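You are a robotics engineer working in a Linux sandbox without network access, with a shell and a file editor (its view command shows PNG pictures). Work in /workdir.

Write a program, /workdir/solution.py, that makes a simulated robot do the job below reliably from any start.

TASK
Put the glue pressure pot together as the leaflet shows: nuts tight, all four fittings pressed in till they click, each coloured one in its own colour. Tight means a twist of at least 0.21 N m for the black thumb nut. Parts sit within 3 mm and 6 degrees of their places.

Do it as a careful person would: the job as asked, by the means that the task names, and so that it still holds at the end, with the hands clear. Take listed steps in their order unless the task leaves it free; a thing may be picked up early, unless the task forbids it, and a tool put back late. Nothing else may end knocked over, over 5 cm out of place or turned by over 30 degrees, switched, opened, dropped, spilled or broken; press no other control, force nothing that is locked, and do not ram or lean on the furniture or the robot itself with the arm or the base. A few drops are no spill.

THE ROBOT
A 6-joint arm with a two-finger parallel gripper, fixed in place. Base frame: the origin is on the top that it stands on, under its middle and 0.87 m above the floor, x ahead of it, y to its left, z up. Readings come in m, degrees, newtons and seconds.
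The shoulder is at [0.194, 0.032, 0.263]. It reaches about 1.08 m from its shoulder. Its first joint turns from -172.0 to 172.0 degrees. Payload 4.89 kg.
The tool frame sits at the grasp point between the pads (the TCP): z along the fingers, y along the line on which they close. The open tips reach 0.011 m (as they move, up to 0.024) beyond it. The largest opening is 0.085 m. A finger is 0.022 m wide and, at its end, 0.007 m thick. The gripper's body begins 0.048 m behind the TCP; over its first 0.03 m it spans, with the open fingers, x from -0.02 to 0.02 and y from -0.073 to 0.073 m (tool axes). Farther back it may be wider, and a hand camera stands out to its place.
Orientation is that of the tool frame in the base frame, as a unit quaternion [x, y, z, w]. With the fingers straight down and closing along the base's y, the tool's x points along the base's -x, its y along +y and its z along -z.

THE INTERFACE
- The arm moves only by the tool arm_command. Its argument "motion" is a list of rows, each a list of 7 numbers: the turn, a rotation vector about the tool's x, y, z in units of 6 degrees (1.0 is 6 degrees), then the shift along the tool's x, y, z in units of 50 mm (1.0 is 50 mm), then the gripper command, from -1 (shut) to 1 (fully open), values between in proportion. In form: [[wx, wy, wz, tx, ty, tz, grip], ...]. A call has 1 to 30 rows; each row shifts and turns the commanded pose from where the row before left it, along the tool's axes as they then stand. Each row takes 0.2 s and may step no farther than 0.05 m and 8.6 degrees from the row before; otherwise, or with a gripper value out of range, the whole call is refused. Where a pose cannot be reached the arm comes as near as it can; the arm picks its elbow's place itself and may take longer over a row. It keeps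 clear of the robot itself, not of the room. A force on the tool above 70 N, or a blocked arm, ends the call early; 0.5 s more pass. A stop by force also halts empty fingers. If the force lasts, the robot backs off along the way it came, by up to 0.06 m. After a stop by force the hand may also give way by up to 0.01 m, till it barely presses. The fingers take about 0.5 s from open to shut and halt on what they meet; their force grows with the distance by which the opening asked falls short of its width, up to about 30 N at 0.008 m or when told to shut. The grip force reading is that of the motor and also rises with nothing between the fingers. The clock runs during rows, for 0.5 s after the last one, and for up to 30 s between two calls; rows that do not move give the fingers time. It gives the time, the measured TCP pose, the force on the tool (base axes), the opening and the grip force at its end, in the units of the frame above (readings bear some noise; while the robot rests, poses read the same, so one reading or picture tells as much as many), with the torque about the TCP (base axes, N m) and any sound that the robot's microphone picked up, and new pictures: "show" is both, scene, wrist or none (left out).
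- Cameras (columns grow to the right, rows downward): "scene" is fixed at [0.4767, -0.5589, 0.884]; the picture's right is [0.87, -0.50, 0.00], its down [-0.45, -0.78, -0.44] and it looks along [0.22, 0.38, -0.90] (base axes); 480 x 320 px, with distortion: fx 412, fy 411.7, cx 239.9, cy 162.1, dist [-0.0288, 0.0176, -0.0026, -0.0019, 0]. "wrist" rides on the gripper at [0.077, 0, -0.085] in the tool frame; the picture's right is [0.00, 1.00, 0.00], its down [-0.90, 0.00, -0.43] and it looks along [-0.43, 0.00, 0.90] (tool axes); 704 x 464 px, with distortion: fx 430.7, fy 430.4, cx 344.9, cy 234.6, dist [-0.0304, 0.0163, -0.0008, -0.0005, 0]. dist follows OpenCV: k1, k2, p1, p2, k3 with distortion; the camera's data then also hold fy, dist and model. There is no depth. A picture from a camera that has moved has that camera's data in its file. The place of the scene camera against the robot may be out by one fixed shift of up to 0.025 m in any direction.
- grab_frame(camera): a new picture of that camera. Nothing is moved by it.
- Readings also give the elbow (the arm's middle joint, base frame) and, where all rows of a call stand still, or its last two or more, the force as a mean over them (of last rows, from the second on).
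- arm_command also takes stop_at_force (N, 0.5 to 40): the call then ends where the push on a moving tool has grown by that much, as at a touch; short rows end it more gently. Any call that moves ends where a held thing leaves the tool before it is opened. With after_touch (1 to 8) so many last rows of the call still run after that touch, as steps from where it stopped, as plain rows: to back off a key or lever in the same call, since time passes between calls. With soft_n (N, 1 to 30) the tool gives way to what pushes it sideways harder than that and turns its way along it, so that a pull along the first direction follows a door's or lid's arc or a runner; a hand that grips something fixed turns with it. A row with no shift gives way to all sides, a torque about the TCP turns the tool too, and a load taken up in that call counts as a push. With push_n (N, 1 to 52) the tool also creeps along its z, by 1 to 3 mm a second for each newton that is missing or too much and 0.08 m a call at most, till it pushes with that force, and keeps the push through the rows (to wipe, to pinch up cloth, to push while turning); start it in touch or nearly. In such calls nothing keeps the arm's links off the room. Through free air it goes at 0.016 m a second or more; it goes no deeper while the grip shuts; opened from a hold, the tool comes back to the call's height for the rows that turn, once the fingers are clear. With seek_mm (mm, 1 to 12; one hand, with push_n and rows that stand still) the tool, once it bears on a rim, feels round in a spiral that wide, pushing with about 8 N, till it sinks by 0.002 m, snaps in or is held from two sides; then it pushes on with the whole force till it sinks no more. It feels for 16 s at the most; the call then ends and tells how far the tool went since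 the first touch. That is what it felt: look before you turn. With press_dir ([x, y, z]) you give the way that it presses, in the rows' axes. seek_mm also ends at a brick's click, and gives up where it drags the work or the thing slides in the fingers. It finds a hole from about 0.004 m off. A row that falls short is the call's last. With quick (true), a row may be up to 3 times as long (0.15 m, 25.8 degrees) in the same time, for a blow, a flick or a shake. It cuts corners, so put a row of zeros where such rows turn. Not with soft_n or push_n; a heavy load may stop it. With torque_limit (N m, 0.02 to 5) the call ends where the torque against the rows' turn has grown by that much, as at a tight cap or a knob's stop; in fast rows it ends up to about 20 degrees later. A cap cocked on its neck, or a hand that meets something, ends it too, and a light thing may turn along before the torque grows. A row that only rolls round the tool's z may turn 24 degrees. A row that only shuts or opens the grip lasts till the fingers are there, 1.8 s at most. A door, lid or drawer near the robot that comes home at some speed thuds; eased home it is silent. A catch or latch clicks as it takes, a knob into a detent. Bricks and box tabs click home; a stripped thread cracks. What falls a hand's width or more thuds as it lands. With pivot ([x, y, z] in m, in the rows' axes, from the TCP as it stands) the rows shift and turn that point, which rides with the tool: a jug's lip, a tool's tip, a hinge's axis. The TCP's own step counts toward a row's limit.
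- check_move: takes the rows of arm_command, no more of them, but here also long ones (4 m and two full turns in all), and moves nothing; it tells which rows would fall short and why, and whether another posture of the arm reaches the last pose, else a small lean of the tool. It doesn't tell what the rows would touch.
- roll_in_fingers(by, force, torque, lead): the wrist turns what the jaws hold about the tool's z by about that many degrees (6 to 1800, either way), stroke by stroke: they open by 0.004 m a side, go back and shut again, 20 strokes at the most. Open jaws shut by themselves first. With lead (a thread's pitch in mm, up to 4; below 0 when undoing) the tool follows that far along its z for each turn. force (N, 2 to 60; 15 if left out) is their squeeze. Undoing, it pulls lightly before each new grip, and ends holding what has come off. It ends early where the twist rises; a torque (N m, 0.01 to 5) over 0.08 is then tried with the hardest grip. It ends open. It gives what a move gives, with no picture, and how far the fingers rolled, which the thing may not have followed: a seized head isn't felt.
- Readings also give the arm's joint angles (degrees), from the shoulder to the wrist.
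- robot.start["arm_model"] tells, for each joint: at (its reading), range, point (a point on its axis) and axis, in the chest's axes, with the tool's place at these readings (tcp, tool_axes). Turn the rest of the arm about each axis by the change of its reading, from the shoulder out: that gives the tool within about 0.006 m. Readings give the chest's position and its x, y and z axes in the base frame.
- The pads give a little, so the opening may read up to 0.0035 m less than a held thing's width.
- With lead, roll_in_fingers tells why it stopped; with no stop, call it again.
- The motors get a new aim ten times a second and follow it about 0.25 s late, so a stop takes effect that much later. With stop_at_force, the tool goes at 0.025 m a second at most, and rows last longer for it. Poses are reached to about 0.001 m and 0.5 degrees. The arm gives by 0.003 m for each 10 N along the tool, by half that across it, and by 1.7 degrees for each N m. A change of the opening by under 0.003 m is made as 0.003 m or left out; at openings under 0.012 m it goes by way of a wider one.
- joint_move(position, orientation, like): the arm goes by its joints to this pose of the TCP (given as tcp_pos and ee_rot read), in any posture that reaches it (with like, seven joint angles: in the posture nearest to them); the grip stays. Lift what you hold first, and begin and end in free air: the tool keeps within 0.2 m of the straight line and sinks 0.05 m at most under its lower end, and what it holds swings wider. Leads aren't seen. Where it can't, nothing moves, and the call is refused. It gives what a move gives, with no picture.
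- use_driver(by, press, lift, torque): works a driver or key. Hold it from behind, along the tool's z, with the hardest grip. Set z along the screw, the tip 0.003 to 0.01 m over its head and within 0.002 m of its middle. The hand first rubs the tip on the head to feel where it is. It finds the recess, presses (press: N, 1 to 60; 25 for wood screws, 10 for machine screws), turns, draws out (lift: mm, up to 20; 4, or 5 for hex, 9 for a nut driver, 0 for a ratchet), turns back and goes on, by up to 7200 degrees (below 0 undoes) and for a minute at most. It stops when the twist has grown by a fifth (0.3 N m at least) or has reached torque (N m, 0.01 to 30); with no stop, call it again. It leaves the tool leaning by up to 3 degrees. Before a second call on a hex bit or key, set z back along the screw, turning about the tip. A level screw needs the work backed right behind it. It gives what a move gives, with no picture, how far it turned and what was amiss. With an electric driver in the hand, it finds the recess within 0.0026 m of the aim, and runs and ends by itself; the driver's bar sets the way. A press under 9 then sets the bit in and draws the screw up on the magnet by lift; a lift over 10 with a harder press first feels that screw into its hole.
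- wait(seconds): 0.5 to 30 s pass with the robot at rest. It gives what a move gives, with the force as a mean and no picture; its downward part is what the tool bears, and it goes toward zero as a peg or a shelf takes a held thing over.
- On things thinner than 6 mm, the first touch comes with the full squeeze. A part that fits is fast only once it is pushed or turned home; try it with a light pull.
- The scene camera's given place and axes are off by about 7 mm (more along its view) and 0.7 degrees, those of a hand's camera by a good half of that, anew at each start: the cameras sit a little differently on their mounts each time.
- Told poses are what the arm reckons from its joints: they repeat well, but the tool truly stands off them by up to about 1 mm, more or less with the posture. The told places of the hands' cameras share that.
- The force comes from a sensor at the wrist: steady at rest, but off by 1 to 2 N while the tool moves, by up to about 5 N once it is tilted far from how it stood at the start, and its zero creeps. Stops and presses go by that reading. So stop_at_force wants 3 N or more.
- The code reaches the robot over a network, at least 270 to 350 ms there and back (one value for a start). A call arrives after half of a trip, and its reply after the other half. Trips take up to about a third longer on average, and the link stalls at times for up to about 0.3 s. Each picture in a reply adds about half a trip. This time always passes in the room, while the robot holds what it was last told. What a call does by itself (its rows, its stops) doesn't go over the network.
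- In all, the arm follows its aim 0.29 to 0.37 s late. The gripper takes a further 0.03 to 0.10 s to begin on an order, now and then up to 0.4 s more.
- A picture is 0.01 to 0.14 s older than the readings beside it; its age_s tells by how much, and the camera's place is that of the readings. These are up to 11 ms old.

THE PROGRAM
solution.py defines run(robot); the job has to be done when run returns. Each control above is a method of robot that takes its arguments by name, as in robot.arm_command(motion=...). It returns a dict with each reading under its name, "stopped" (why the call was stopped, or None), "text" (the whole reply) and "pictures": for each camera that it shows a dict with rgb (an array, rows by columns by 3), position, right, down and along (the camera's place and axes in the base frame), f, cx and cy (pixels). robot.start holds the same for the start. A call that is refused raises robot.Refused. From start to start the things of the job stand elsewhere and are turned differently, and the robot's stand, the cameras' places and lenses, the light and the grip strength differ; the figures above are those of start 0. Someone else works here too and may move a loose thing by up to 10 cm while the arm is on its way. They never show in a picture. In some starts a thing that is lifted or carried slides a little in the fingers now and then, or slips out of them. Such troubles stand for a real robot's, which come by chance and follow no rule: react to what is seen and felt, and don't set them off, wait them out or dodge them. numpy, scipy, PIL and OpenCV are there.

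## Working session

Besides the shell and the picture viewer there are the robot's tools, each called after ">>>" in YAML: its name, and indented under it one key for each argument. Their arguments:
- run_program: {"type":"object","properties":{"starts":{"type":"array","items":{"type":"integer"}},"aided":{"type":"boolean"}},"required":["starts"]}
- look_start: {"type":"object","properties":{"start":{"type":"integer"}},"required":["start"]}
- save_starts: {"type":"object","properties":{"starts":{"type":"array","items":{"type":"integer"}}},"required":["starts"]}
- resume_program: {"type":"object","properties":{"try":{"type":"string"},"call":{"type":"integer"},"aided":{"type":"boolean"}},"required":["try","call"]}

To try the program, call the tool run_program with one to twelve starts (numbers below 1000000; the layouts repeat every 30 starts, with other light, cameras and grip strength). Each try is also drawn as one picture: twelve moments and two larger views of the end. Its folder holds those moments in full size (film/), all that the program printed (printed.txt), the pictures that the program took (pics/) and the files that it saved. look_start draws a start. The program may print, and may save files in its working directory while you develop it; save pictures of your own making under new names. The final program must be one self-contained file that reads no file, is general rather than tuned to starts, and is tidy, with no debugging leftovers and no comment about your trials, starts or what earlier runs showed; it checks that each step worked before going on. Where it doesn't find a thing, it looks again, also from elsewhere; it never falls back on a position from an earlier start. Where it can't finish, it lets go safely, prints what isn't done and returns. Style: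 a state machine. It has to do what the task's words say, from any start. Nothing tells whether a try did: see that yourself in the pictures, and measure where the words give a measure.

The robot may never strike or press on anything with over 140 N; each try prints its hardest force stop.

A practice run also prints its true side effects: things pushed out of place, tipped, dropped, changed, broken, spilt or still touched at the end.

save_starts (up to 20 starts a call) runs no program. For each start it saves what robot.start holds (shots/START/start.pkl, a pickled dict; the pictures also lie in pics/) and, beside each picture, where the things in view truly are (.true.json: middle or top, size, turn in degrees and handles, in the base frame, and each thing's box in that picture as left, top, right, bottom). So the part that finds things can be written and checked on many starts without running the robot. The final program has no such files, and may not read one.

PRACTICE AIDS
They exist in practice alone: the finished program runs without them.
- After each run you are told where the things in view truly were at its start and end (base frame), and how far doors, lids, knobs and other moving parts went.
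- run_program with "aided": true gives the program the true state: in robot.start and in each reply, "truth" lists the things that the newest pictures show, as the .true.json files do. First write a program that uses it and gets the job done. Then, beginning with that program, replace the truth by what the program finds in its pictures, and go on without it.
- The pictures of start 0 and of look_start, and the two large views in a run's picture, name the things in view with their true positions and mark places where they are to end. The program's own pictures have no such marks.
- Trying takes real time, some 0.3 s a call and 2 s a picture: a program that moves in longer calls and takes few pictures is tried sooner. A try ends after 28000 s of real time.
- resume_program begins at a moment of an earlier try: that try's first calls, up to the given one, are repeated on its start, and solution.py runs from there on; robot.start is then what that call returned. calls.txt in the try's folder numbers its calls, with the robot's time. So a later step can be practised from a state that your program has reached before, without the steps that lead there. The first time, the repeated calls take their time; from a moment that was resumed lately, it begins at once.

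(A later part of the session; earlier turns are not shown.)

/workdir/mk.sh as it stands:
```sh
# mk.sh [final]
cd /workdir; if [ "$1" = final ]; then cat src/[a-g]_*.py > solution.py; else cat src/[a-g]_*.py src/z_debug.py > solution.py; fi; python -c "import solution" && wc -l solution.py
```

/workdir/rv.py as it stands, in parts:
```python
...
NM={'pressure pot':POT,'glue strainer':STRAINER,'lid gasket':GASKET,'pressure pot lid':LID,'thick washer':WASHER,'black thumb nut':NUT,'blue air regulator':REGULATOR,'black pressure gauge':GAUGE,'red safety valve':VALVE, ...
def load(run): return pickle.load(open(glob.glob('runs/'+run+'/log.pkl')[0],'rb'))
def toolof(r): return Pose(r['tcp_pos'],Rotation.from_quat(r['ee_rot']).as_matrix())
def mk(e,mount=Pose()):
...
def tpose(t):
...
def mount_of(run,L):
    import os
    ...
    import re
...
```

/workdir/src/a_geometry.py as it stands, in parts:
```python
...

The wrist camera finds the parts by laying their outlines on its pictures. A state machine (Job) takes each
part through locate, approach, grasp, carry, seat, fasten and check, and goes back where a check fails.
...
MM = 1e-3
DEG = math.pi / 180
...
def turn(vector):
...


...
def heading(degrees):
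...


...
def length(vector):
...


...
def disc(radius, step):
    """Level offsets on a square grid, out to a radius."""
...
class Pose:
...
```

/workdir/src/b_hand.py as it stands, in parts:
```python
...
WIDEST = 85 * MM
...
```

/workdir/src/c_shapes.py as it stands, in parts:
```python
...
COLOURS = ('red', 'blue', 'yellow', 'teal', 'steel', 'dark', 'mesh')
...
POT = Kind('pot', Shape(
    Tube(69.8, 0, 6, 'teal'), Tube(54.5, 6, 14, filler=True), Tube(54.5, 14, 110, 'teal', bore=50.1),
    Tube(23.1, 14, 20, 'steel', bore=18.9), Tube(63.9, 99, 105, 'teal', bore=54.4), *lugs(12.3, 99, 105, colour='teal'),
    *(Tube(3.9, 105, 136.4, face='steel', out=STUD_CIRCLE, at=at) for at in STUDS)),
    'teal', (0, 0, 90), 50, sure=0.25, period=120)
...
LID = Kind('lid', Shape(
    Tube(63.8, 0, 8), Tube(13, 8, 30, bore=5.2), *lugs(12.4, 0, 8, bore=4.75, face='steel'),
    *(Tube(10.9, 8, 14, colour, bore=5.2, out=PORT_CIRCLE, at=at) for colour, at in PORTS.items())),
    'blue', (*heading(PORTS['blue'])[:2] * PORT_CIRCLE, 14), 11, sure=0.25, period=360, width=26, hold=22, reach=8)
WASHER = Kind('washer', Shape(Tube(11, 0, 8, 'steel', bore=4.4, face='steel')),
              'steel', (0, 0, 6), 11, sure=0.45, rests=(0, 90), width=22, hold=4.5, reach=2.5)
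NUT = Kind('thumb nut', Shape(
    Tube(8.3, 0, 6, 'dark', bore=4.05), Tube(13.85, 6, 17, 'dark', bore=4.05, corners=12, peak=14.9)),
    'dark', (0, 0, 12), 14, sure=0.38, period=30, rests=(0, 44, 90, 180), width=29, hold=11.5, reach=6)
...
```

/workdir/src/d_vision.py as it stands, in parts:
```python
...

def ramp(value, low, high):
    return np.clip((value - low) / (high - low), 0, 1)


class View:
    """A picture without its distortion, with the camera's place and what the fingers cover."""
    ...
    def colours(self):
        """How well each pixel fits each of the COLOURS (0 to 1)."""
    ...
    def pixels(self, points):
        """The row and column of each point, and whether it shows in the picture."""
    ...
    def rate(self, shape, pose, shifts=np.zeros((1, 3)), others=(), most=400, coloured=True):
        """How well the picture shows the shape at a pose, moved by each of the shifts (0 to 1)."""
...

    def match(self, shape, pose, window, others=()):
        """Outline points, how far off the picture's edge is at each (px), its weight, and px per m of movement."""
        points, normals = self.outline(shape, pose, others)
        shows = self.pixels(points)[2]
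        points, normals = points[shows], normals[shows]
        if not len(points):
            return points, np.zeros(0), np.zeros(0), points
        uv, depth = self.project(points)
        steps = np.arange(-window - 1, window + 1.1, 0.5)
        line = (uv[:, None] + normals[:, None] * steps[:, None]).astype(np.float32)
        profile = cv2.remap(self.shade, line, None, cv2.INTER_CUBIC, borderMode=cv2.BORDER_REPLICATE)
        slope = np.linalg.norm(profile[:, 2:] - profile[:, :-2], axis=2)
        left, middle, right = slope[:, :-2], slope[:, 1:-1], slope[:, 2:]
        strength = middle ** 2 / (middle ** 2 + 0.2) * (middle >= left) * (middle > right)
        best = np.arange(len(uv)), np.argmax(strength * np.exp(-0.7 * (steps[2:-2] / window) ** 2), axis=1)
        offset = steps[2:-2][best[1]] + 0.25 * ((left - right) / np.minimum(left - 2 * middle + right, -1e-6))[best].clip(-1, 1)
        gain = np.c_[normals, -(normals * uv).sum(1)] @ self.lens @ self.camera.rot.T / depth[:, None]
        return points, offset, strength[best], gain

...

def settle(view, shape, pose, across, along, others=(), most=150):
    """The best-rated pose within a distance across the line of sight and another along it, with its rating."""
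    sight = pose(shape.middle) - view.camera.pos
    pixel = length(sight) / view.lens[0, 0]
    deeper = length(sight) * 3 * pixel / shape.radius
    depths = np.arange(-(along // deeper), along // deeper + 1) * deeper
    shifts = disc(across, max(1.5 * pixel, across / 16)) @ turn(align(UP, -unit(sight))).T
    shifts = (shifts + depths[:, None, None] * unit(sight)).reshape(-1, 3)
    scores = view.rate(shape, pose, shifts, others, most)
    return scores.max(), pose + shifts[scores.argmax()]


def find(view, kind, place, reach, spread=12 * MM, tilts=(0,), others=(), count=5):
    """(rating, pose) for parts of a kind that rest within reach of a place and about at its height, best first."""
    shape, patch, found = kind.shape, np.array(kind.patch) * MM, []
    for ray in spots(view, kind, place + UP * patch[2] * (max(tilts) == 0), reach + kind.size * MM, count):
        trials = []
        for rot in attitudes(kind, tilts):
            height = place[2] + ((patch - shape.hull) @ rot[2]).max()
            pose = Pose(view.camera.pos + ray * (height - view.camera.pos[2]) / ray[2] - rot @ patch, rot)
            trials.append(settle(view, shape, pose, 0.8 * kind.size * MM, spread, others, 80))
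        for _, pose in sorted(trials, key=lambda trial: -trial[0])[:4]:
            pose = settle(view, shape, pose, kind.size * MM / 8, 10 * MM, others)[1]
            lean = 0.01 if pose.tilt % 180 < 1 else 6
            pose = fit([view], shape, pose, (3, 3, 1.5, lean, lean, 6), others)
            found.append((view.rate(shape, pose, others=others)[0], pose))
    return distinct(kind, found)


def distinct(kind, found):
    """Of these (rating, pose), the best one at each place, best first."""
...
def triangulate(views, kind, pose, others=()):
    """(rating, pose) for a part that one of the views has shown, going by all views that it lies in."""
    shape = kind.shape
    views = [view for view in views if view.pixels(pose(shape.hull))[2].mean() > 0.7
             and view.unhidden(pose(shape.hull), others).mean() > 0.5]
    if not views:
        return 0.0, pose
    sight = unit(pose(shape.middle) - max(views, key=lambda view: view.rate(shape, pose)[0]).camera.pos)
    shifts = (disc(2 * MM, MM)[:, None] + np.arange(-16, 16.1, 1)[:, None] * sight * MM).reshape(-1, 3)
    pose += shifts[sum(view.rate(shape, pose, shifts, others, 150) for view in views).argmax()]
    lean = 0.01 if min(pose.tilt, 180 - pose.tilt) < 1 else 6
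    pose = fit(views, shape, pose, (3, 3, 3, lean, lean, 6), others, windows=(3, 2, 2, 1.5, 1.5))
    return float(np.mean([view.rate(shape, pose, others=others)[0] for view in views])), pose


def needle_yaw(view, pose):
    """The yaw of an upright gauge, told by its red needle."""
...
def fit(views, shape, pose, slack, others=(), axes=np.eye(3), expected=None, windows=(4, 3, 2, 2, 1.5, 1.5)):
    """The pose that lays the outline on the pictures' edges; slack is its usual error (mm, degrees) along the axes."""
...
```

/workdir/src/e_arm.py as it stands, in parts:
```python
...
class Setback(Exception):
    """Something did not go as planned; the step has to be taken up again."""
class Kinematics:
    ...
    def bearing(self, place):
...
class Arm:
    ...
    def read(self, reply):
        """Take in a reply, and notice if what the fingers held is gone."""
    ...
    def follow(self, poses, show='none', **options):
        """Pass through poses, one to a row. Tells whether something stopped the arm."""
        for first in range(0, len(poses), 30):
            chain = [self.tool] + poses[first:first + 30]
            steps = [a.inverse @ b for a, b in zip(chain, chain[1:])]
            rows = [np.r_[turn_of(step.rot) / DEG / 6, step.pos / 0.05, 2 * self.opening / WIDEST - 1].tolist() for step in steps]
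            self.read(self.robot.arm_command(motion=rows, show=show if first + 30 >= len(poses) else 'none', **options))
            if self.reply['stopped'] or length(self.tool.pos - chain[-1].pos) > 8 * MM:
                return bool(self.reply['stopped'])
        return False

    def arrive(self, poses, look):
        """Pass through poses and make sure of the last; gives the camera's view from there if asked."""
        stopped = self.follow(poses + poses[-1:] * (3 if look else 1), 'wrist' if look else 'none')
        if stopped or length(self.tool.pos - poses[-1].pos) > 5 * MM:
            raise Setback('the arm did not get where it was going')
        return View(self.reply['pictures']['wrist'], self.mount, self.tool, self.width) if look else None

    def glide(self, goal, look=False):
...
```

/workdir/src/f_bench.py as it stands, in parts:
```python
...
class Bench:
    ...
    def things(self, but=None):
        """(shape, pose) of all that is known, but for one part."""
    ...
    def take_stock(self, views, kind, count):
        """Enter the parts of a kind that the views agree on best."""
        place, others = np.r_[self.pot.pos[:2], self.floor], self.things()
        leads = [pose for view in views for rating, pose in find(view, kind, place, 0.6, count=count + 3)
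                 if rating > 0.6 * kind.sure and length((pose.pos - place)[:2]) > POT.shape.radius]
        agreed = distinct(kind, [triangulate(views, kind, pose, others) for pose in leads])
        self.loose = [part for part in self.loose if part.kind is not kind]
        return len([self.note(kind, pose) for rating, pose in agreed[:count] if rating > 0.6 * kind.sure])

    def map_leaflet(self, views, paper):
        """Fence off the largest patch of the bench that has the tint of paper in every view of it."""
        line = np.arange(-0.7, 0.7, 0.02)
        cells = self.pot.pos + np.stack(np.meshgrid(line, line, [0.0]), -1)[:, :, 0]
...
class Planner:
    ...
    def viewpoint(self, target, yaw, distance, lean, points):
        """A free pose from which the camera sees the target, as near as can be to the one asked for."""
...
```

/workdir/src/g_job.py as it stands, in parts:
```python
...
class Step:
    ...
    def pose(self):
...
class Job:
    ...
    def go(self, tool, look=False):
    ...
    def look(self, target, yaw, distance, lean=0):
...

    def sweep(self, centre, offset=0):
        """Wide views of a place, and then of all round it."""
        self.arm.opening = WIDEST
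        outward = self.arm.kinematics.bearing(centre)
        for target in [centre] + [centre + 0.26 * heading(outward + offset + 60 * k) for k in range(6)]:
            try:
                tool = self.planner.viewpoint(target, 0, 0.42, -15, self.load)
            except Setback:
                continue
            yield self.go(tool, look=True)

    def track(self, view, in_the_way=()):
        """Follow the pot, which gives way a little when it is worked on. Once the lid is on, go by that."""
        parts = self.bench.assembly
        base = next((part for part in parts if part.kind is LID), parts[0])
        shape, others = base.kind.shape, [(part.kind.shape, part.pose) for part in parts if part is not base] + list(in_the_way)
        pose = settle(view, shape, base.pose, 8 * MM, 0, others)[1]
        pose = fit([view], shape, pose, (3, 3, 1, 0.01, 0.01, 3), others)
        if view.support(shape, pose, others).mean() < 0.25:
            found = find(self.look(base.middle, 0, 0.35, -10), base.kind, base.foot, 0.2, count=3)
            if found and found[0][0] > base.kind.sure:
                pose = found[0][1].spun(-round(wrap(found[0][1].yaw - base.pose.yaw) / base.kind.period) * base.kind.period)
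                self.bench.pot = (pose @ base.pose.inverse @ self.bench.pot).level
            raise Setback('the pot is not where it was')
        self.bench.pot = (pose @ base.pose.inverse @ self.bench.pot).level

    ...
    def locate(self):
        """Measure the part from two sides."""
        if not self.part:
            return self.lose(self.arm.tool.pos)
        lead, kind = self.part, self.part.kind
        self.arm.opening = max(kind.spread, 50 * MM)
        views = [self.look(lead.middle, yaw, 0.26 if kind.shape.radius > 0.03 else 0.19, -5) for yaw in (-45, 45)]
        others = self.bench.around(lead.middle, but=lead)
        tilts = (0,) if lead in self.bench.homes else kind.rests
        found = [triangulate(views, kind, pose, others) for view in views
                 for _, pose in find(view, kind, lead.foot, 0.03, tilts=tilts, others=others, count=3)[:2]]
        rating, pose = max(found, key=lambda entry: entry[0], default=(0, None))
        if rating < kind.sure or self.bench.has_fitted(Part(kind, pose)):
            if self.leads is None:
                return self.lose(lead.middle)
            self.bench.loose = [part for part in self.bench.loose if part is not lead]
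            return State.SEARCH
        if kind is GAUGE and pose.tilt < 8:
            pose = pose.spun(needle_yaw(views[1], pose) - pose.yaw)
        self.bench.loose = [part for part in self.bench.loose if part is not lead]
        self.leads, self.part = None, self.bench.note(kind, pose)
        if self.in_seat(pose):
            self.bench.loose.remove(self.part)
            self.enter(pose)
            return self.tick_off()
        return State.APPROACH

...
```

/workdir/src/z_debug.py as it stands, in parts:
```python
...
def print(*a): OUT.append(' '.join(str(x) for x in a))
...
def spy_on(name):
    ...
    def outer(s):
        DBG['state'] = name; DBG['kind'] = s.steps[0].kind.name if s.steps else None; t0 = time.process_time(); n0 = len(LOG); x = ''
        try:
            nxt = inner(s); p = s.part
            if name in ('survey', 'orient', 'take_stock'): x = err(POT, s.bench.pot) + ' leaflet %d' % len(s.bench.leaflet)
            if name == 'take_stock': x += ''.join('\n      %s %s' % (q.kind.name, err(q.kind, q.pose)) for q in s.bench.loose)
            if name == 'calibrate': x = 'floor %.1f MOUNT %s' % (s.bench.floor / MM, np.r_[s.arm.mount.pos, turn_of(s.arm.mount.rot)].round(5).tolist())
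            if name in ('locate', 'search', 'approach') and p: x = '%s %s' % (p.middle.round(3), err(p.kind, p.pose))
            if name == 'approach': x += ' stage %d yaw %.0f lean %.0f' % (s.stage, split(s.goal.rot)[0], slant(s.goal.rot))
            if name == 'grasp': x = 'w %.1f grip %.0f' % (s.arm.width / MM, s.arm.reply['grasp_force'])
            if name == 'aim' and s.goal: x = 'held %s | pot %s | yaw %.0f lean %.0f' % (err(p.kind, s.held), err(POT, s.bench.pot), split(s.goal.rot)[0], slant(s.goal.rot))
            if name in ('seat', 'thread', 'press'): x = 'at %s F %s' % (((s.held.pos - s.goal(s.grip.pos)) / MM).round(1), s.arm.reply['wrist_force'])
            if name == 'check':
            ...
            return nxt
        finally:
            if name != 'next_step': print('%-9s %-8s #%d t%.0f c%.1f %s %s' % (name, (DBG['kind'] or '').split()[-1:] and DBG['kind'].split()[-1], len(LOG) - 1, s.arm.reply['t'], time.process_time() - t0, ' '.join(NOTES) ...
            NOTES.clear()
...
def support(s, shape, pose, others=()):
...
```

```bash
cd /workdir; export OMP_NUM_THREADS=1 OPENBLAS_NUM_THREADS=1; cat > t_stock.py <<'E'
from rv import *
for run in sys.argv[1:]:
    L=load(run); m=mount_of(run,L)
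    ids=[i for i,e in enumerate(L) if e['tag'] in ('survey','orient') and i>1 and 'wrist' in e['reply']['pictures']]
    views=[mk(L[i],m) for i in ids]
    T={}
    for e in L[:18]:
        for t in e['reply'].get('truth') or []:
            if t['name'] in NM and all(length(np.subtract(t['centre'],u['centre']))>0.005 for u in T.get(NM[t['name']],[])): T.setdefault(NM[t['name']],[]).append(t)
    pot=tpose(T[POT][0]); place=np.r_[pot.pos[:2],-0.122]; others=[(POT.shape,pot)]
    print(run)
    for kind in T:
        if kind is POT: continue
        count=3 if kind in (WASHER,NUT) else 1
        leads=[pose for view in views for rating,pose in find(view,kind,place,0.6,count=count+3) if rating>0.6*kind.sure and length((pose.pos-place)[:2])>POT.shape.radius]
        agreed=distinct(kind,[triangulate(views,kind,pose,others) for pose in leads])
        print('  ',kind.name,[('%.2f'%r,int(min(length(p.pos-tpose(t).pos) for t in T[kind])/MM)) for r,p in agreed[:count+2]],'truth',['%.2f'%triangulate(views,kind,tpose(t),others)[0] for t in T[kind]])
E
python t_stock.py 017_start0 017_start1 > tmp/a.txt & python t_stock.py 017_start5 017_start7; wait; cat tmp/a.txt
```

```text
017_start5
   strainer [('0.70', 0), ('0.05', 31)] truth ['0.70']
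   gasket [('0.81', 1)] truth ['0.80']
   lid [('0.71', 1), ('0.17', 606)] truth ['0.71']
   washer [('0.78', 1), ('0.76', 1), ('0.75', 1), ('0.58', 71), ('0.35', 135)] truth ['0.77', '0.74', '0.76']
   thumb nut [('0.63', 1), ('0.62', 1), ('0.62', 0), ('0.33', 384), ('0.32', 735)] truth ['0.62', '0.61', '0.62']
   blue regulator [('0.64', 1), ('0.18', 538), ('0.04', 502)] truth ['0.64']
   black gauge [('0.81', 1), ('0.17', 633), ('0.17', 516)] truth ['0.81']
   red valve [('0.54', 3), ('0.39', 637), ('0.14', 88)] truth ['0.52']
   riser pipe [('0.52', 227), ('0.49', 1), ('0.32', 206)] truth ['0.49']
017_start7
   strainer [('0.64', 4), ('0.19', 256)] truth ['0.62']
   gasket [('0.86', 3)] truth ['0.79']
   lid [('0.63', 3), ('0.10', 349)] truth ['0.56']
   washer [('0.69', 3), ('0.65', 3), ('0.56', 4), ('0.43', 532), ('0.35', 84)] truth ['0.65', '0.59', '0.53']
   thumb nut [('0.51', 6), ('0.49', 2), ('0.46', 4), ('0.35', 334), ('0.27', 175)] truth ['0.52', '0.43', '0.48']
   blue regulator [('0.58', 3), ('0.16', 540)] truth ['0.54']
   black gauge [('0.76', 4), ('0.38', 773), ('0.25', 368)] truth ['0.75']
   red valve [('0.53', 4), ('0.35', 643), ('0.13', 99)] truth ['0.41']
   riser pipe [('0.56', 221), ('0.44', 4), ('0.31', 92)] truth ['0.34']
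017_start0
   strainer [('0.67', 2), ('0.30', 265), ('0.10', 243)] truth ['0.66']
   gasket [('0.76', 5)] truth ['0.68']
   lid [('0.72', 1), ('0.09', 600), ('0.06', 451)] truth ['0.72']
   washer [('0.67', 2), ('0.65', 3), ('0.64', 4), ('0.44', 68), ('0.39', 463)] truth ['0.66', '0.60', '0.60']
   thumb nut [('0.51', 1), ('0.49', 5), ('0.47', 2), ('0.38', 549), ('0.36', 353)] truth ['0.48', '0.44', '0.45']
   blue regulator [('0.56', 4), ('0.21', 542)] truth ['0.54']
   black gauge [('0.74', 4), ('0.16', 634), ('0.16', 599)] truth ['0.65']
   red valve [('0.56', 4), ('0.36', 640), ('0.14', 81)] truth ['0.50']
   riser pipe [('0.48', 215), ('0.42', 5), ('0.31', 87)] truth ['0.38']
017_start1
   strainer [('0.67', 2)] truth ['0.66']
   gasket [('0.81', 3)] truth ['0.76']
   lid [('0.68', 1), ('0.12', 332)] truth ['0.66']
   washer [('0.79', 2), ('0.72', 3), ('0.72', 2), ('0.41', 85), ('0.38', 139)] truth ['0.79', '0.71', '0.71']
   thumb nut [('0.62', 3), ('0.61', 5), ('0.58', 4), ('0.34', 352), ('0.28', 717)] truth ['0.58', '0.54', '0.60']
   blue regulator [('0.62', 3), ('0.18', 543), ('0.04', 511)] truth ['0.63']
   black gauge [('0.81', 3), ('0.42', 496), ('0.19', 603)] truth ['0.81']
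   red valve [('0.53', 3), ('0.35', 641), ('0.13', 94)] truth ['0.50']
   riser pipe [('0.53', 219), ('0.47', 3), ('0.34', 199)] truth ['0.48']
```

```bash
cd /workdir; export OMP_NUM_THREADS=1 OPENBLAS_NUM_THREADS=1; sed -n '114,170p' runs/017_start1/out.txt | cut -c1-200; python - <<'E'
from rv import *
L=load('017_start1')
for i in range(243,252):
    e=L[i]; r=e['reply']; print(i,e['tag'],r['tcp_pos'],r['stopped'],r['wrist_force'],r['gripper_width'],len(e['kw'].get('motion',[])), np.round(e['kw']['motion'][0],2))
print(L[248]['reply']['text'])
E
python rv.py 017_start1 2 1 236 244 250 251
```

```text
      roll 0.0 the twist at the wrist rose to the torque asked for [-0.16, -0.05, 0.0] [-0.5, 1.2, -0.2]
      roll 9.0 the twist at the wrist rose to the torque asked for [-0.11, -0.04, -0.01] [-0.3, 0.9, 0.2]
tighten   pipe     #189 t1206 c2.3 s0.77 s0.78 s0.82 s0.80 s0.80 s0.81 s0.77 s0.80 s0.81 s0.77 s0.81 s0.81 
locate    pipe     #191 t1215 c0.5 r0.65 r0.65 [ 0.914 -0.288 -0.068] err [-0.3  0.2  0.4] tilt 0/0 yaw 1
approach  pipe     #192 t1220 c0.1 s0.64 [ 0.914 -0.288 -0.068] err [-0.4  0.4  0.4] tilt 0/0 yaw 1 stage 0 yaw -14 lean 0
grasp     pipe     #195 t1226 c0.0  w 20.7 grip 36
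carry     pipe     #196 t1231 c0.1  
aim       pipe     #197 t1234 c2.2 h0.76 s0.85 h0.74 s0.85 held err [-0.1  0.5  1.2] tilt 0/0 yaw 1 | pot err [ 0.6  0.2 -0.8] tilt 0/0 yaw 1 | yaw -0 lean 1
seat      pipe     #198 t1242 c0.0  at [-0.5 -0.1  1.5] F [-0.2, 1.0, 0.2]
       heard: snap None [-6.8, 2.7, 25.5]
press     pipe     #199 t1246 c0.0  at [-0.3 -0.7  0.3] F [-6.8, 2.7, 25.5]
release   pipe     #201 t1250 c0.0  
RELEASE: the arm did not get where it was going
back_off  pipe     #202 t1251 c0.0  
check     pipe     #203 t1255 c0.2 s0.83 s0.63 s0.63 support 0.63 miss [ 0.1 -0.2 -0. ] err [-0.3  0.  -0.1] tilt 0/0 yaw 1
locate    regulator #205 t1265 c0.5 r0.68 r0.68 [ 0.797 -0.411 -0.089] err [-1.   0.7 -0.1] tilt 0/0 yaw 1
approach  regulator #206 t1269 c0.2 s0.68 [ 0.797 -0.411 -0.089] err [-1.2  0.7 -0.1] tilt 0/0 yaw 1 stage 0 yaw -29 lean 0
grasp     regulator #209 t1276 c0.0  w 25.5 grip 36
carry     regulator #210 t1281 c0.1  
aim       regulator #211 t1284 c2.0 h0.79 s0.81 h0.82 s0.81 held err [-1.4  0.5  0.4] tilt 0/0 yaw 0 | pot err [ 0.9  0.4 -1.3] tilt 0/0 yaw 1 | yaw -15 lean 0
       the tool went since the first touch: [-0.0042, -0.0008, -0.0 None [4.6, 4.3, 9.3]
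       heard: snap stopped in row 3: the force on the tool changed by as much as was aske [7.0, 2.2, -4.6]
seat      regulator #214 t1307 c0.0  at [-2.7  0.4 -0.7] F [7.0, 2.2, -4.6]
press     regulator #215 t1310 c0.0  at [-3.   0.9 -1.1] F [0.9, 7.6, 23.2]
release   regulator #217 t1315 c0.0  
RELEASE: the arm did not get where it was going
back_off  regulator #218 t1316 c0.0  
check     regulator #219 t1319 c0.2 s0.81 s0.85 s0.85 support 0.85 miss [-0.  -0.3  0.3] err [-1.3  0.7  0.1] tilt 0/0 yaw -0
locate    gauge    #221 t1330 c0.6 r0.88 r0.88 [ 0.857 -0.472 -0.097] err [-0.5  0.4 -0.5] tilt 0/0 yaw 1
approach  gauge    #222 t1334 c0.5 s0.88 [ 0.857 -0.471 -0.097] err [-0.6  0.5 -0.4] tilt 0/0 yaw 1 stage 0 yaw 9 lean 4
grasp     gauge    #225 t1340 c0.0  w 40.0 grip 36
carry     gauge    #226 t1345 c0.1  
aim       gauge    #228 t1350 c1.3 h0.81 s0.80 h0.86 s0.81 h0.87 s0.81 held err [0.1 0.6 0.2] tilt 0/0 yaw -2 | pot err [-0.2 -0.4 -1.1] tilt 0/0 yaw 0 | yaw 28 lean 4
       the tool went since the first touch: [-0.0018, 0.0009, 0.000 stopped in row 3: it sank and bears again, or is held from two sides;  [-1.4, 1.4, 1.2]
seat      gauge    #231 t1360 c0.0  at [-0.7  0.   1.2] F [-0.7, 1.5, 1.0]
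       heard: snap None [-7.3, 5.2, 25.1]
press     gauge    #232 t1364 c0.0  at [-0.4 -0.3 -0.5] F [-7.3, 5.2, 25.1]
release   gauge    #234 t1368 c0.0  
RELEASE: the arm did not get where it was going
back_off  gauge    #235 t1369 c0.0  
check     gauge    #236 t1374 c0.2 s0.84 s0.94 s0.94 support 0.94 miss [ 0.4 -0.2 -0.1] err [ 0.1  0.1 -0.2] tilt 0/0 yaw -4
locate    valve    #238 t1384 c0.5 r0.72 r0.72 [ 0.917 -0.531 -0.095] err [-0.6  0.5 -0.3] tilt 0/0 yaw 1
approach  valve    #239 t1389 c0.3 s0.75 [ 0.917 -0.532 -0.095] err [-0.9  0.3 -0.3] tilt 0/0 yaw 1 stage 0 yaw -14 lean 28
grasp     valve    #242 t1395 c0.0  w 18.1 grip 36
carry     valve    #243 t1401 c0.1  
aim       valve    #244 t1404 c2.2 h0.70 s0.67 h0.37 s0.77 held err [-0.9 -0.1  0.3] tilt 0/0 yaw 2 | pot err [ 0.8 -0.7 -1.3] tilt 0/0 yaw 1 | yaw 0 lean 28
seat      valve    #245 t1408 c0.0  at [0.1 0.3 1.2] F [-2.7, 1.6, 0.2]
       heard: snap None [-10.7, 7.3, 25.5]
press     valve    #246 t1411 c0.0  at [-0.1  0.1 -0.1] F [-10.7, 7.3, 25.5]
release   valve    #248 t1416 c0.0  
RELEASE: the arm did not get where it was going
back_off  valve    #249 t1417 c0.0  
check     valve    #251 t1425 c1.1 s0.20 
CHECK: the pot is not where it was
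back_off  valve    #252 t1427 c0.0  
check     valve    #254 t1434 c1.1 s0.21 
CHECK: the pot is not where it was
243 carry [0.7549, -0.2043, 0.0652] None [-2.0, 2.1, -0.6] 0.0181 21 [-0.    0.    0.   -0.21 -0.   -0.4  -1.  ]
244 aim [0.7561, -0.2052, 0.0485] None [-2.4, 2.0, -0.6] 0.0181 4 [ 0.02 -0.01  0.12  0.13 -0.01  0.3  -1.  ]
245 seat [0.756, -0.2043, 0.0328] stopped in row 9: the force on the tool changed by as much as was asked; the commanded pose now lies on the row's line, as far along as the tool got [-2.7, 1.6, 0.2] 0.0181 9 [ 0.01 -0.02 -0.04 -0.    0.01  0.   -1.  ]
246 press [0.7555, -0.2045, 0.0315] None [-10.7, 7.3, 25.5] 0.0181 14 [ 0.  0.  0.  0.  0.  0. -1.]
247 release [0.7555, -0.2044, 0.0314] None [-2.3, 2.2, -0.1] 0.0263 2 [ 0.    0.    0.    0.    0.    0.   -0.39]
248 release [0.7561, -0.2042, 0.0651] None [-2.0, 2.0, -0.7] 0.0263 4 [ 0.    0.    0.   -0.15  0.   -0.27 -0.39]
249 back_off [0.7561, -0.2045, 0.0772] None [-1.7, 2.1, -0.8] 0.0263 2 [ 0.    0.    0.   -0.11  0.   -0.21 -0.39]
250 check [0.7593, -0.2094, 0.115] None [0.4, 0.6, -1.1] 0.0851 14 [0. 0. 0. 0. 0. 0. 1.]
251 check [0.6914, -0.1953, 0.2372] None [0.2, 1.0, -1.0] 0.0851 12 [-0. -0. -0.  0.  0.  0.  1.]
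t: 1415.6
tcp_pos: [0.7561, -0.2042, 0.0651]
ee_rot: [0.0, 0.969, 0.001, 0.245]
wrist_force: [-2.0, 2.0, -0.7]
wrist_torque: [-0.21, -0.27, -0.2]
gripper_width: 0.0263
grasp_force: 0.1
joint angles: [-32.0, 44.5, 0.0, 102.7, 171.8, 75.3, -28.8]
elbow: [0.3161, -0.1519, 0.566]
joints allow a turn about the tool's z of: [200.0, -140.0]
chest position: [-0.0002, -0.0, 0.2631]
chest axes: [[1.0, 0.0, 0.0], [0.0, 1.0, 0.0], [0.0, 0.0, 1.0]]
```

View /workdir/tmp/o.png

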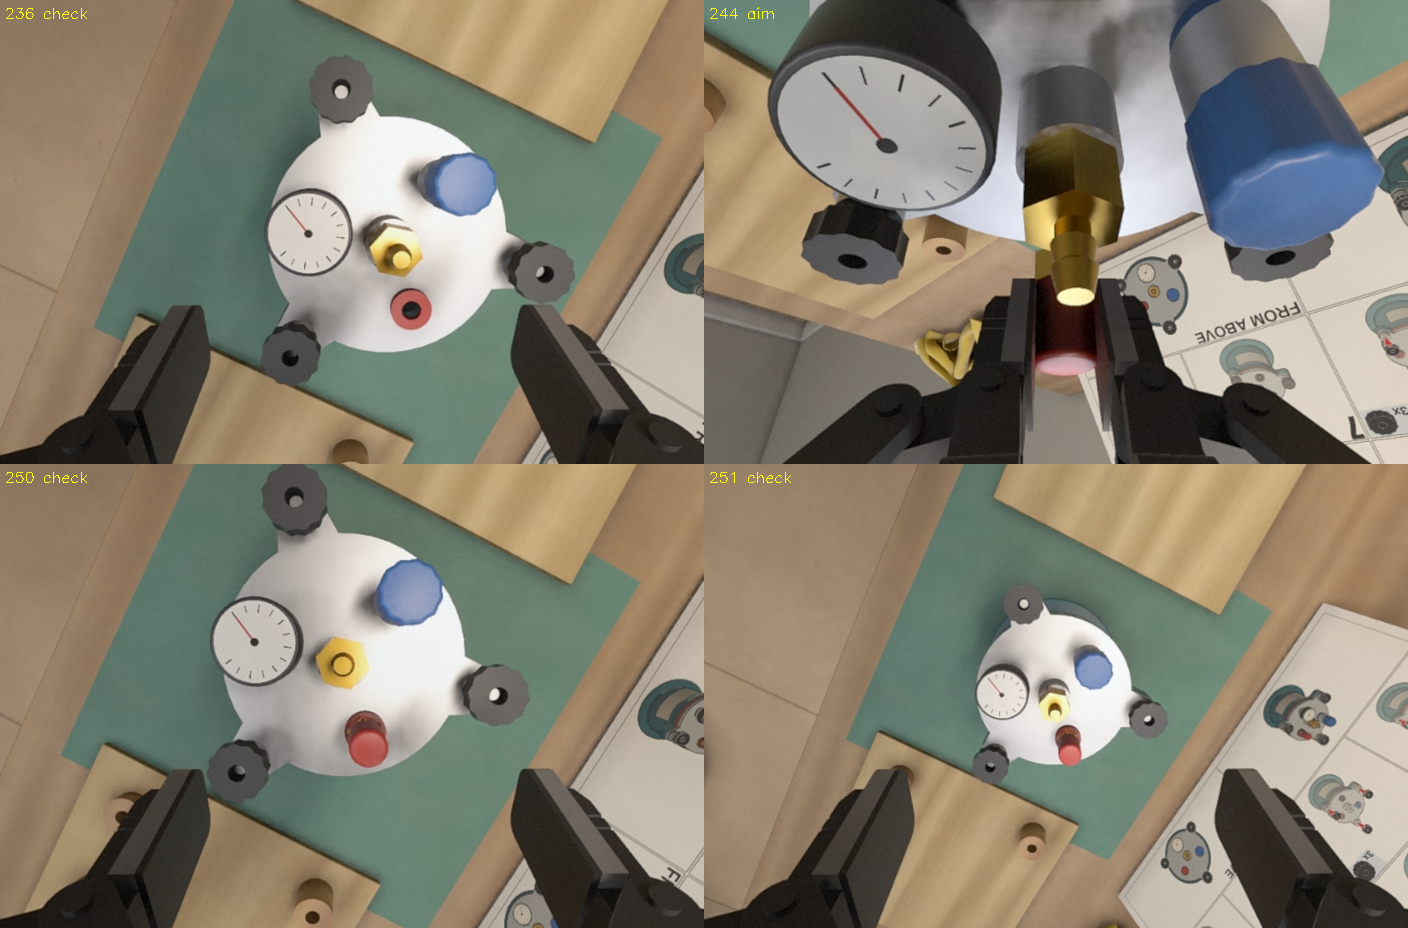

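```bash
cd /workdir; export OMP_NUM_THREADS=1 OPENBLAS_NUM_THREADS=1; python - <<'E'
from rv import *
L=load('017_start1'); m=mount_of('017_start1',L)
def cmd(i):
    p=toolof(L[i-1]['reply'])
    for r in L[i]['kw']['motion']: p=p@Pose(np.array(r[3:6])*.05,turn(np.array(r[:3])*6*DEG))
    return p
for i in list(range(197,204))+list(range(211,220))+list(range(228,237))+list(range(244,251)):
    e=L[i]; r=e['reply']; print(i,e['tag'],'t %.1f'%r['t'],'moved',((toolof(r).pos-toolof(L[i-1]['reply']).pos)/MM).round(1),'asked',((cmd(i).pos-toolof(L[i-1]['reply']).pos)/MM).round(1),str(r['stopped'])[:20],r['wrist_force'],r['gripper_width'])
v=mk(L[250],m); e=L[250]
T=[t for t in e['reply']['truth'] if t['name'] in NM]
lid=tpose([t for t in T if NM[t['name']] is LID][0]); oth=[(NM[t['name']].shape,tpose(t)) for t in T if NM[t['name']] is not LID]
print(v.rate(LID.shape,lid,others=oth),v.rate(LID.shape,lid,others=oth,coloured=False),v.support(LID.shape,fit([v],LID.shape,lid,(3,3,1,.01,.01,3),oth),oth).mean(), (settle(v,LID.shape,lid,8*MM,0,oth)[1].pos-lid.pos)/MM)
E
```

```text
197 aim t 1234.0 moved [  0.2   1.  -13.5] asked [  0.2   0.4 -14. ] None [-1.0, 0.7, -0.9] 0.0207
198 seat t 1242.0 moved [  0.2  -0.5 -74.7] asked [  0.1  -0.4 -81.2] stopped in row 29: t [-0.2, 1.0, 0.2] 0.0207
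199 press t 1245.8 moved [ 0.   0.  -1.2] asked [  0.  -0. -13.] None [-6.8, 2.7, 25.5] 0.0207
200 release t 1248.2 moved [0. 0. 0.] asked [0. 0. 0.] None [-0.2, 0.5, 0.0] 0.0289
201 release t 1250.0 moved [-0.6 -0.2 39.1] asked [ 0.  -0.  50.6] None [-0.7, 0.9, -0.4] 0.0289
202 back_off t 1251.3 moved [-0.3  0.4 11.3] asked [ 0.   0.  11.5] None [-0.8, 0.8, -0.6] 0.0289
203 check t 1254.9 moved [16.5 -4.1  2.1] asked [16.3 -4.5  2.3] None [0.0, 0.3, -0.6] 0.0851
211 aim t 1283.9 moved [  1.1  -0.1 -15.4] asked [  0.7   0.3 -15.3] None [-0.3, 0.9, -0.3] 0.0255
212 seat t 1286.9 moved [ 0.   0.6 -5.3] asked [ -0.3   0.4 -21.9] stopped in row 5: th [-1.3, 0.8, -0.5] 0.0255
213 seat t 1305.1 moved [ -4.1  -0.9 -11. ] asked [0. 0. 0.] None [4.6, 4.3, 9.3] 0.0255
214 seat t 1306.7 moved [ 0.7  0.4 -1.3] asked [-0.   0.  -5.6] stopped in row 3: th [7.0, 2.2, -4.6] 0.0255
215 press t 1310.5 moved [-0.3  0.5 -0.4] asked [  0.  -0. -13.] None [0.9, 7.6, 23.2] 0.0255
216 release t 1312.9 moved [ 0.4  0.2 -0.1] asked [0. 0. 0.] None [0.2, 0.9, -0.5] 0.0344
217 release t 1314.7 moved [-3.2 -1.3 31.1] asked [ 0.   0.  42.1] None [-0.4, 1.0, -0.7] 0.0344
218 back_off t 1316.0 moved [0.2 0.  9.9] asked [ 0.   0.  10.3] None [-0.9, 0.8, -0.9] 0.0344
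219 check t 1319.4 moved [ 30.9 -20.9  29. ] asked [ 30.6 -20.6  29.1] None [0.0, 0.4, -0.7] 0.0847
228 aim t 1349.5 moved [-0.3  0.   0.6] asked [-0.1 -0.3  0.4] None [-0.3, 1.4, -0.8] 0.04
229 seat t 1352.1 moved [ 0.6 -0.6 -6.4] asked [  0.1  -0.4 -22.5] stopped in row 5: th [-0.1, 1.4, -0.6] 0.04
230 seat t 1358.2 moved [-2.   0.9 -9.9] asked [0. 0. 0.] stopped in row 3: it [-1.4, 1.4, 1.2] 0.04
231 seat t 1360.0 moved [ 0.  -0.1  0. ] asked [ 0.  -0.  -6.2] stopped in row 4: th [-0.7, 1.5, 1.0] 0.04
232 press t 1363.7 moved [ 0.3 -0.6 -1.7] asked [  0.  -0. -13.] None [-7.3, 5.2, 25.1] 0.04
233 release t 1366.1 moved [ 0.  -0.2  0. ] asked [0. 0. 0.] None [-0.2, 1.4, -0.3] 0.0485
234 release t 1367.9 moved [ 0.1  0.2 33.9] asked [ 0.  -0.  45.4] None [-0.4, 1.1, -0.9] 0.0485
235 back_off t 1369.3 moved [-0.2  0.  12.2] asked [ 0.   0.  12.1] None [-0.2, 1.5, -0.8] 0.0485
236 check t 1373.5 moved [27.  13.1 38.8] asked [27.  12.7 38.5] None [0.9, 0.6, -1.2] 0.0851
244 aim t 1403.6 moved [  1.2  -0.9 -16.7] asked [  1.1  -0.5 -16.2] None [-2.4, 2.0, -0.6] 0.0181
245 seat t 1407.6 moved [ -0.1   0.9 -15.7] asked [  0.1   0.7 -21.8] stopped in row 9: th [-2.7, 1.6, 0.2] 0.0181
246 press t 1411.4 moved [-0.5 -0.2 -1.3] asked [  0.  -0. -13.] None [-10.7, 7.3, 25.5] 0.0181
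247 release t 1413.8 moved [ 0.   0.1 -0.1] asked [0. 0. 0.] None [-2.3, 2.2, -0.1] 0.0263
248 release t 1415.6 moved [ 0.6  0.2 33.7] asked [ 0.  -0.  45.6] None [-2.0, 2.0, -0.7] 0.0263
249 back_off t 1417.0 moved [ 0.  -0.3 12.1] asked [-0.   0.  11.9] None [-1.7, 2.1, -0.8] 0.0263
250 check t 1421.2 moved [ 3.2 -4.9 37.8] asked [ 2.2 -4.7 37.9] None [0.4, 0.6, -1.1] 0.0851
[0.] [0.81304084] 0.7880083760300747 [-1.53392082 -7.66353856  0.05121285]
```

```bash
cd /workdir; export OMP_NUM_THREADS=1 OPENBLAS_NUM_THREADS=1; python - <<'E'
import re
p='src/d_vision.py'; s=open(p).read()
s=s.replace('''    def match(self, shape, pose, window, others=()):''','''    def credit(self, kind, pose, others=()):
        """The rating of a part at a pose, less for what carries on all round it in the same colour."""
        ring = disc(1, 0.125)
        ring = ring[np.linalg.norm(ring, axis=1) > 0.87] @ self.camera.rot.T * 1.75 * kind.size * MM
        v, u, shows = self.pixels(pose(np.array(kind.patch) * MM) + ring)
        halo = (self.colours[COLOURS.index(kind.colour)][v, u] * shows).sum(dtype=float) / max(shows.sum(), 1)
        return float(self.rate(kind.shape, pose, others=others)[0]) * (1 - HALO * halo)

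    def match(self, shape, pose, window, others=()):''')
s=s.replace("found.append((view.rate(shape, pose, others=others)[0], pose))","found.append((view.credit(kind, pose, others), pose))")
s=s.replace("return float(np.mean([view.rate(shape, pose, others=others)[0] for view in views])), pose","return np.mean([view.credit(kind, pose, others) for view in views]), pose")
s=s.replace("def ramp(","HALO = 1.0\n\n\ndef ramp(")
open(p,'w').write(s)
E
python t_stock.py 017_start0 017_start1 > tmp/a.txt & python t_stock.py 017_start5 017_start7; wait; cat tmp/a.txt
```

```text
017_start5
   strainer [('0.70', 0), ('0.04', 31)] truth ['0.70']
   gasket [('0.81', 1)] truth ['0.80']
   lid [('0.71', 1), ('0.17', 606)] truth ['0.71']
   washer [('0.77', 1), ('0.75', 1), ('0.75', 1), ('0.36', 71), ('0.30', 198)] truth ['0.76', '0.73', '0.75']
   thumb nut [('0.63', 2), ('0.62', 1), ('0.62', 0), ('0.24', 385), ('0.17', 132)] truth ['0.62', '0.61', '0.61']
   blue regulator [('0.64', 1), ('0.18', 538), ('0.04', 502)] truth ['0.64']
   black gauge [('0.58', 1)] truth ['0.58']
   red valve [('0.51', 2), ('0.38', 637), ('0.11', 88)] truth ['0.48']
   riser pipe [('0.46', 1), ('0.18', 227), ('0.18', 86)] truth ['0.46']
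017_start7
   strainer [('0.64', 4)] truth ['0.62']
   gasket [('0.86', 3)] truth ['0.79']
   lid [('0.63', 3), ('0.10', 349)] truth ['0.56']
   washer [('0.69', 3), ('0.65', 3), ('0.56', 4), ('0.34', 84), ('0.31', 135)] truth ['0.65', '0.59', '0.53']
   thumb nut [('0.51', 6), ('0.49', 2), ('0.46', 4), ('0.24', 333), ('0.20', 91)] truth ['0.52', '0.43', '0.48']
   blue regulator [('0.58', 3), ('0.15', 545)] truth ['0.54']
   black gauge [('0.76', 4)] truth ['0.75']
   red valve [('0.47', 4), ('0.32', 643)] truth ['0.39']
   riser pipe [('0.39', 4), ('0.17', 92)] truth ['0.30']
017_start0
   strainer [('0.67', 2)] truth ['0.65']
   gasket [('0.76', 5)] truth ['0.68']
   lid [('0.72', 1), ('0.06', 451)] truth ['0.72']
   washer [('0.67', 2), ('0.65', 3), ('0.64', 4), ('0.32', 82), ('0.29', 68)] truth ['0.66', '0.60', '0.60']
   thumb nut [('0.51', 1), ('0.49', 5), ('0.47', 2), ('0.24', 357), ('0.18', 500)] truth ['0.48', '0.44', '0.45']
   blue regulator [('0.55', 4), ('0.21', 538)] truth ['0.54']
   black gauge [('0.74', 4)] truth ['0.65']
   red valve [('0.50', 4), ('0.32', 640), ('0.11', 81)] truth ['0.43']
   riser pipe [('0.39', 5), ('0.17', 87), ('0.07', 206)] truth ['0.35']
017_start1
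   strainer [('0.67', 2)] truth ['0.66']
   gasket [('0.81', 3)] truth ['0.76']
   lid [('0.68', 1), ('0.11', 332)] truth ['0.66']
   washer [('0.79', 2), ('0.72', 3), ('0.72', 2), ('0.37', 85), ('0.36', 139)] truth ['0.79', '0.71', '0.71']
   thumb nut [('0.62', 3), ('0.61', 5), ('0.58', 4), ('0.24', 352), ('0.15', 89)] truth ['0.58', '0.54', '0.60']
   blue regulator [('0.62', 2), ('0.17', 543), ('0.04', 511)] truth ['0.62']
   black gauge [('0.75', 3)] truth ['0.74']
   red valve [('0.50', 3), ('0.32', 641), ('0.10', 94)] truth ['0.47']
   riser pipe [('0.44', 3), ('0.17', 88)] truth ['0.45']
```

```bash
cd /workdir; export OMP_NUM_THREADS=1 OPENBLAS_NUM_THREADS=1; python - <<'E'
def sub(p,*pairs):
    s=open(p).read()
    for a,b in zip(pairs[::2],pairs[1::2]):
        assert s.count(a)==1,(p,a,s.count(a))
        s=s.replace(a,b)
    open(p,'w').write(s)
open('ed.py','w').write('''def sub(p,*pairs):
    p='src/'+p; s=open(p).read()
    for a,b in zip(pairs[::2],pairs[1::2]):
        assert s.count(a)==1,(p,a,s.count(a))
        s=s.replace(a,b)
    open(p,'w').write(s)
''')
sub('src/d_vision.py',"HALO = 1.0\n\n\n","","(1 - HALO * halo)","(1 - halo)",
"def settle(view, shape, pose, across, along, others=(), most=150):","def settle(view, shape, pose, across, along, others=(), most=150, coloured=True):",
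"scores = view.rate(shape, pose, shifts, others, most)","scores = view.rate(shape, pose, shifts, others, most, coloured)")
sub('src/e_arm.py','''        stopped = self.follow(poses + poses[-1:] * (3 if look else 1), 'wrist' if look else 'none')
        if stopped or length(self.tool.pos - poses[-1].pos) > 5 * MM:
            raise Setback('the arm did not get where it was going')
        return View(self.reply['pictures']['wrist'], self.mount, self.tool, self.width) if look else None
''','''        for way in (poses, poses[-1:]):
            stopped = self.follow(way + way[-1:] * (3 if look else 1), 'wrist' if look else 'none')
            short = length(self.tool.pos - way[-1].pos)
            if stopped or short > 25 * MM:
                break
            if short < 5 * MM:
                return View(self.reply['pictures']['wrist'], self.mount, self.tool, self.width) if look else None
        raise Setback('the arm did not get where it was going')
''',"length(self.tool.pos - chain[-1].pos) > 8 * MM","length(self.tool.pos - chain[-1].pos) > 25 * MM")
sub('src/f_bench.py','''        place, others = np.r_[self.pot.pos[:2], self.floor], self.things()
        leads = [pose for view in views for rating, pose in find(view, kind, place, 0.6, count=count + 3)
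                 if rating > 0.6 * kind.sure and length((pose.pos - place)[:2]) > POT.shape.radius]
        agreed = distinct(kind, [triangulate(views, kind, pose, others) for pose in leads])
        self.loose = [part for part in self.loose if part.kind is not kind]
''','''        self.loose = [part for part in self.loose if part.kind is not kind]
        place, others = np.r_[self.pot.pos[:2], self.floor], self.things()
        leads = [pose for view in views for rating, pose in find(view, kind, place, 0.6, count=count + 3)
                 if rating > 0.6 * kind.sure and all(length((pose.pos - at.pos)[:2]) > shape.radius for shape, at in others)]
        agreed = distinct(kind, [triangulate(views, kind, pose, others) for pose in leads])
''')
sub('src/g_job.py',"pose = settle(view, shape, base.pose, 8 * MM, 0, others)[1]","pose = settle(view, shape, base.pose, 8 * MM, 0, others, coloured=False)[1]")
E
python - <<'E'
import json,glob,numpy as np
m=9
for s in range(30):
    T=json.load(open(glob.glob('shots/%d/pics/*scene*.true.json'%s)[0]))
    T=T if isinstance(T,list) else T.get('things',T)
    for a in T:
        if a['name'] in('pressure pot lid','pressure pot','lid gasket'):
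            c=np.array(a['centre'][:2]); y=np.radians(a['yaw']-90); c=c+np.array([np.cos(y),np.sin(y)])*{'pressure pot lid':.012,'pressure pot':.0095}.get(a['name'],0)
            for b in T:
                if b is not a and 'board' not in b['name'] and 'leaflet' not in b['name']:
                    d=np.linalg.norm(c-b['centre'][:2])-(0.064 if 'gasket' in a['name'] else .0885)
                    if d<m: m=d; print(s,a['name'],b['name'],round(d,4))
E
```

```text
0 pressure pot glue strainer 0.0812
0 lid gasket glue strainer 0.0787
0 lid gasket black pressure gauge 0.0738
0 lid gasket red safety valve 0.0729
0 pressure pot lid thick washer 0.0601
0 pressure pot lid thick washer 0.0452
0 pressure pot lid black thumb nut 0.0423
1 pressure pot lid black thumb nut 0.0422
9 pressure pot lid black thumb nut 0.0415
```

```bash
cd /workdir; export OMP_NUM_THREADS=1 OPENBLAS_NUM_THREADS=1; python - <<'E'
from ed import sub
sub('g_job.py','''        views = [self.look(lead.middle, yaw, 0.26 if kind.shape.radius > 0.03 else 0.19, -5) for yaw in (-45, 45)]
''','''        views = list(self.looks([(lead.middle, yaw, 0.26 if kind.shape.radius > 0.03 else 0.19, -5) for yaw in (-45, 45)]))
''','''needle_yaw(views[1], pose)''','''needle_yaw(views[-1], pose)''',
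'''    def sweep(self, centre, offset=0):
        """Wide views of a place, and then of all round it."""
        self.arm.opening = WIDEST
        outward = self.arm.kinematics.bearing(centre)
        for target in [centre] + [centre + 0.26 * heading(outward + offset + 60 * k) for k in range(6)]:
            try:
                tool = self.planner.viewpoint(target, 0, 0.42, -15, self.load)
            except Setback:
                continue
            yield self.go(tool, look=True)
''','''    def looks(self, wishes):
        """The views wished for, as far as there is a place to take them from."""
        for wish in wishes:
            try:
                tool = self.planner.viewpoint(*wish, self.load)
            except Setback:
                continue
            yield self.go(tool, look=True)

    def sweep(self, centre, offset=0):
        """Wide views of a place, and then of all round it."""
        self.arm.opening = WIDEST
        outward = self.arm.kinematics.bearing(centre)
        targets = [centre] + [centre + 0.26 * heading(outward + offset + 60 * k) for k in range(6)]
        return self.looks([(target, 0, 0.42, -15) for target in targets])
''')
sub('z_debug.py',"if name != 'next_step': print(","if name not in ('next_step', 'back_off', 'carry', 'release'): print(")
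E
sh mk.sh
```

```text
1610 solution.py
```

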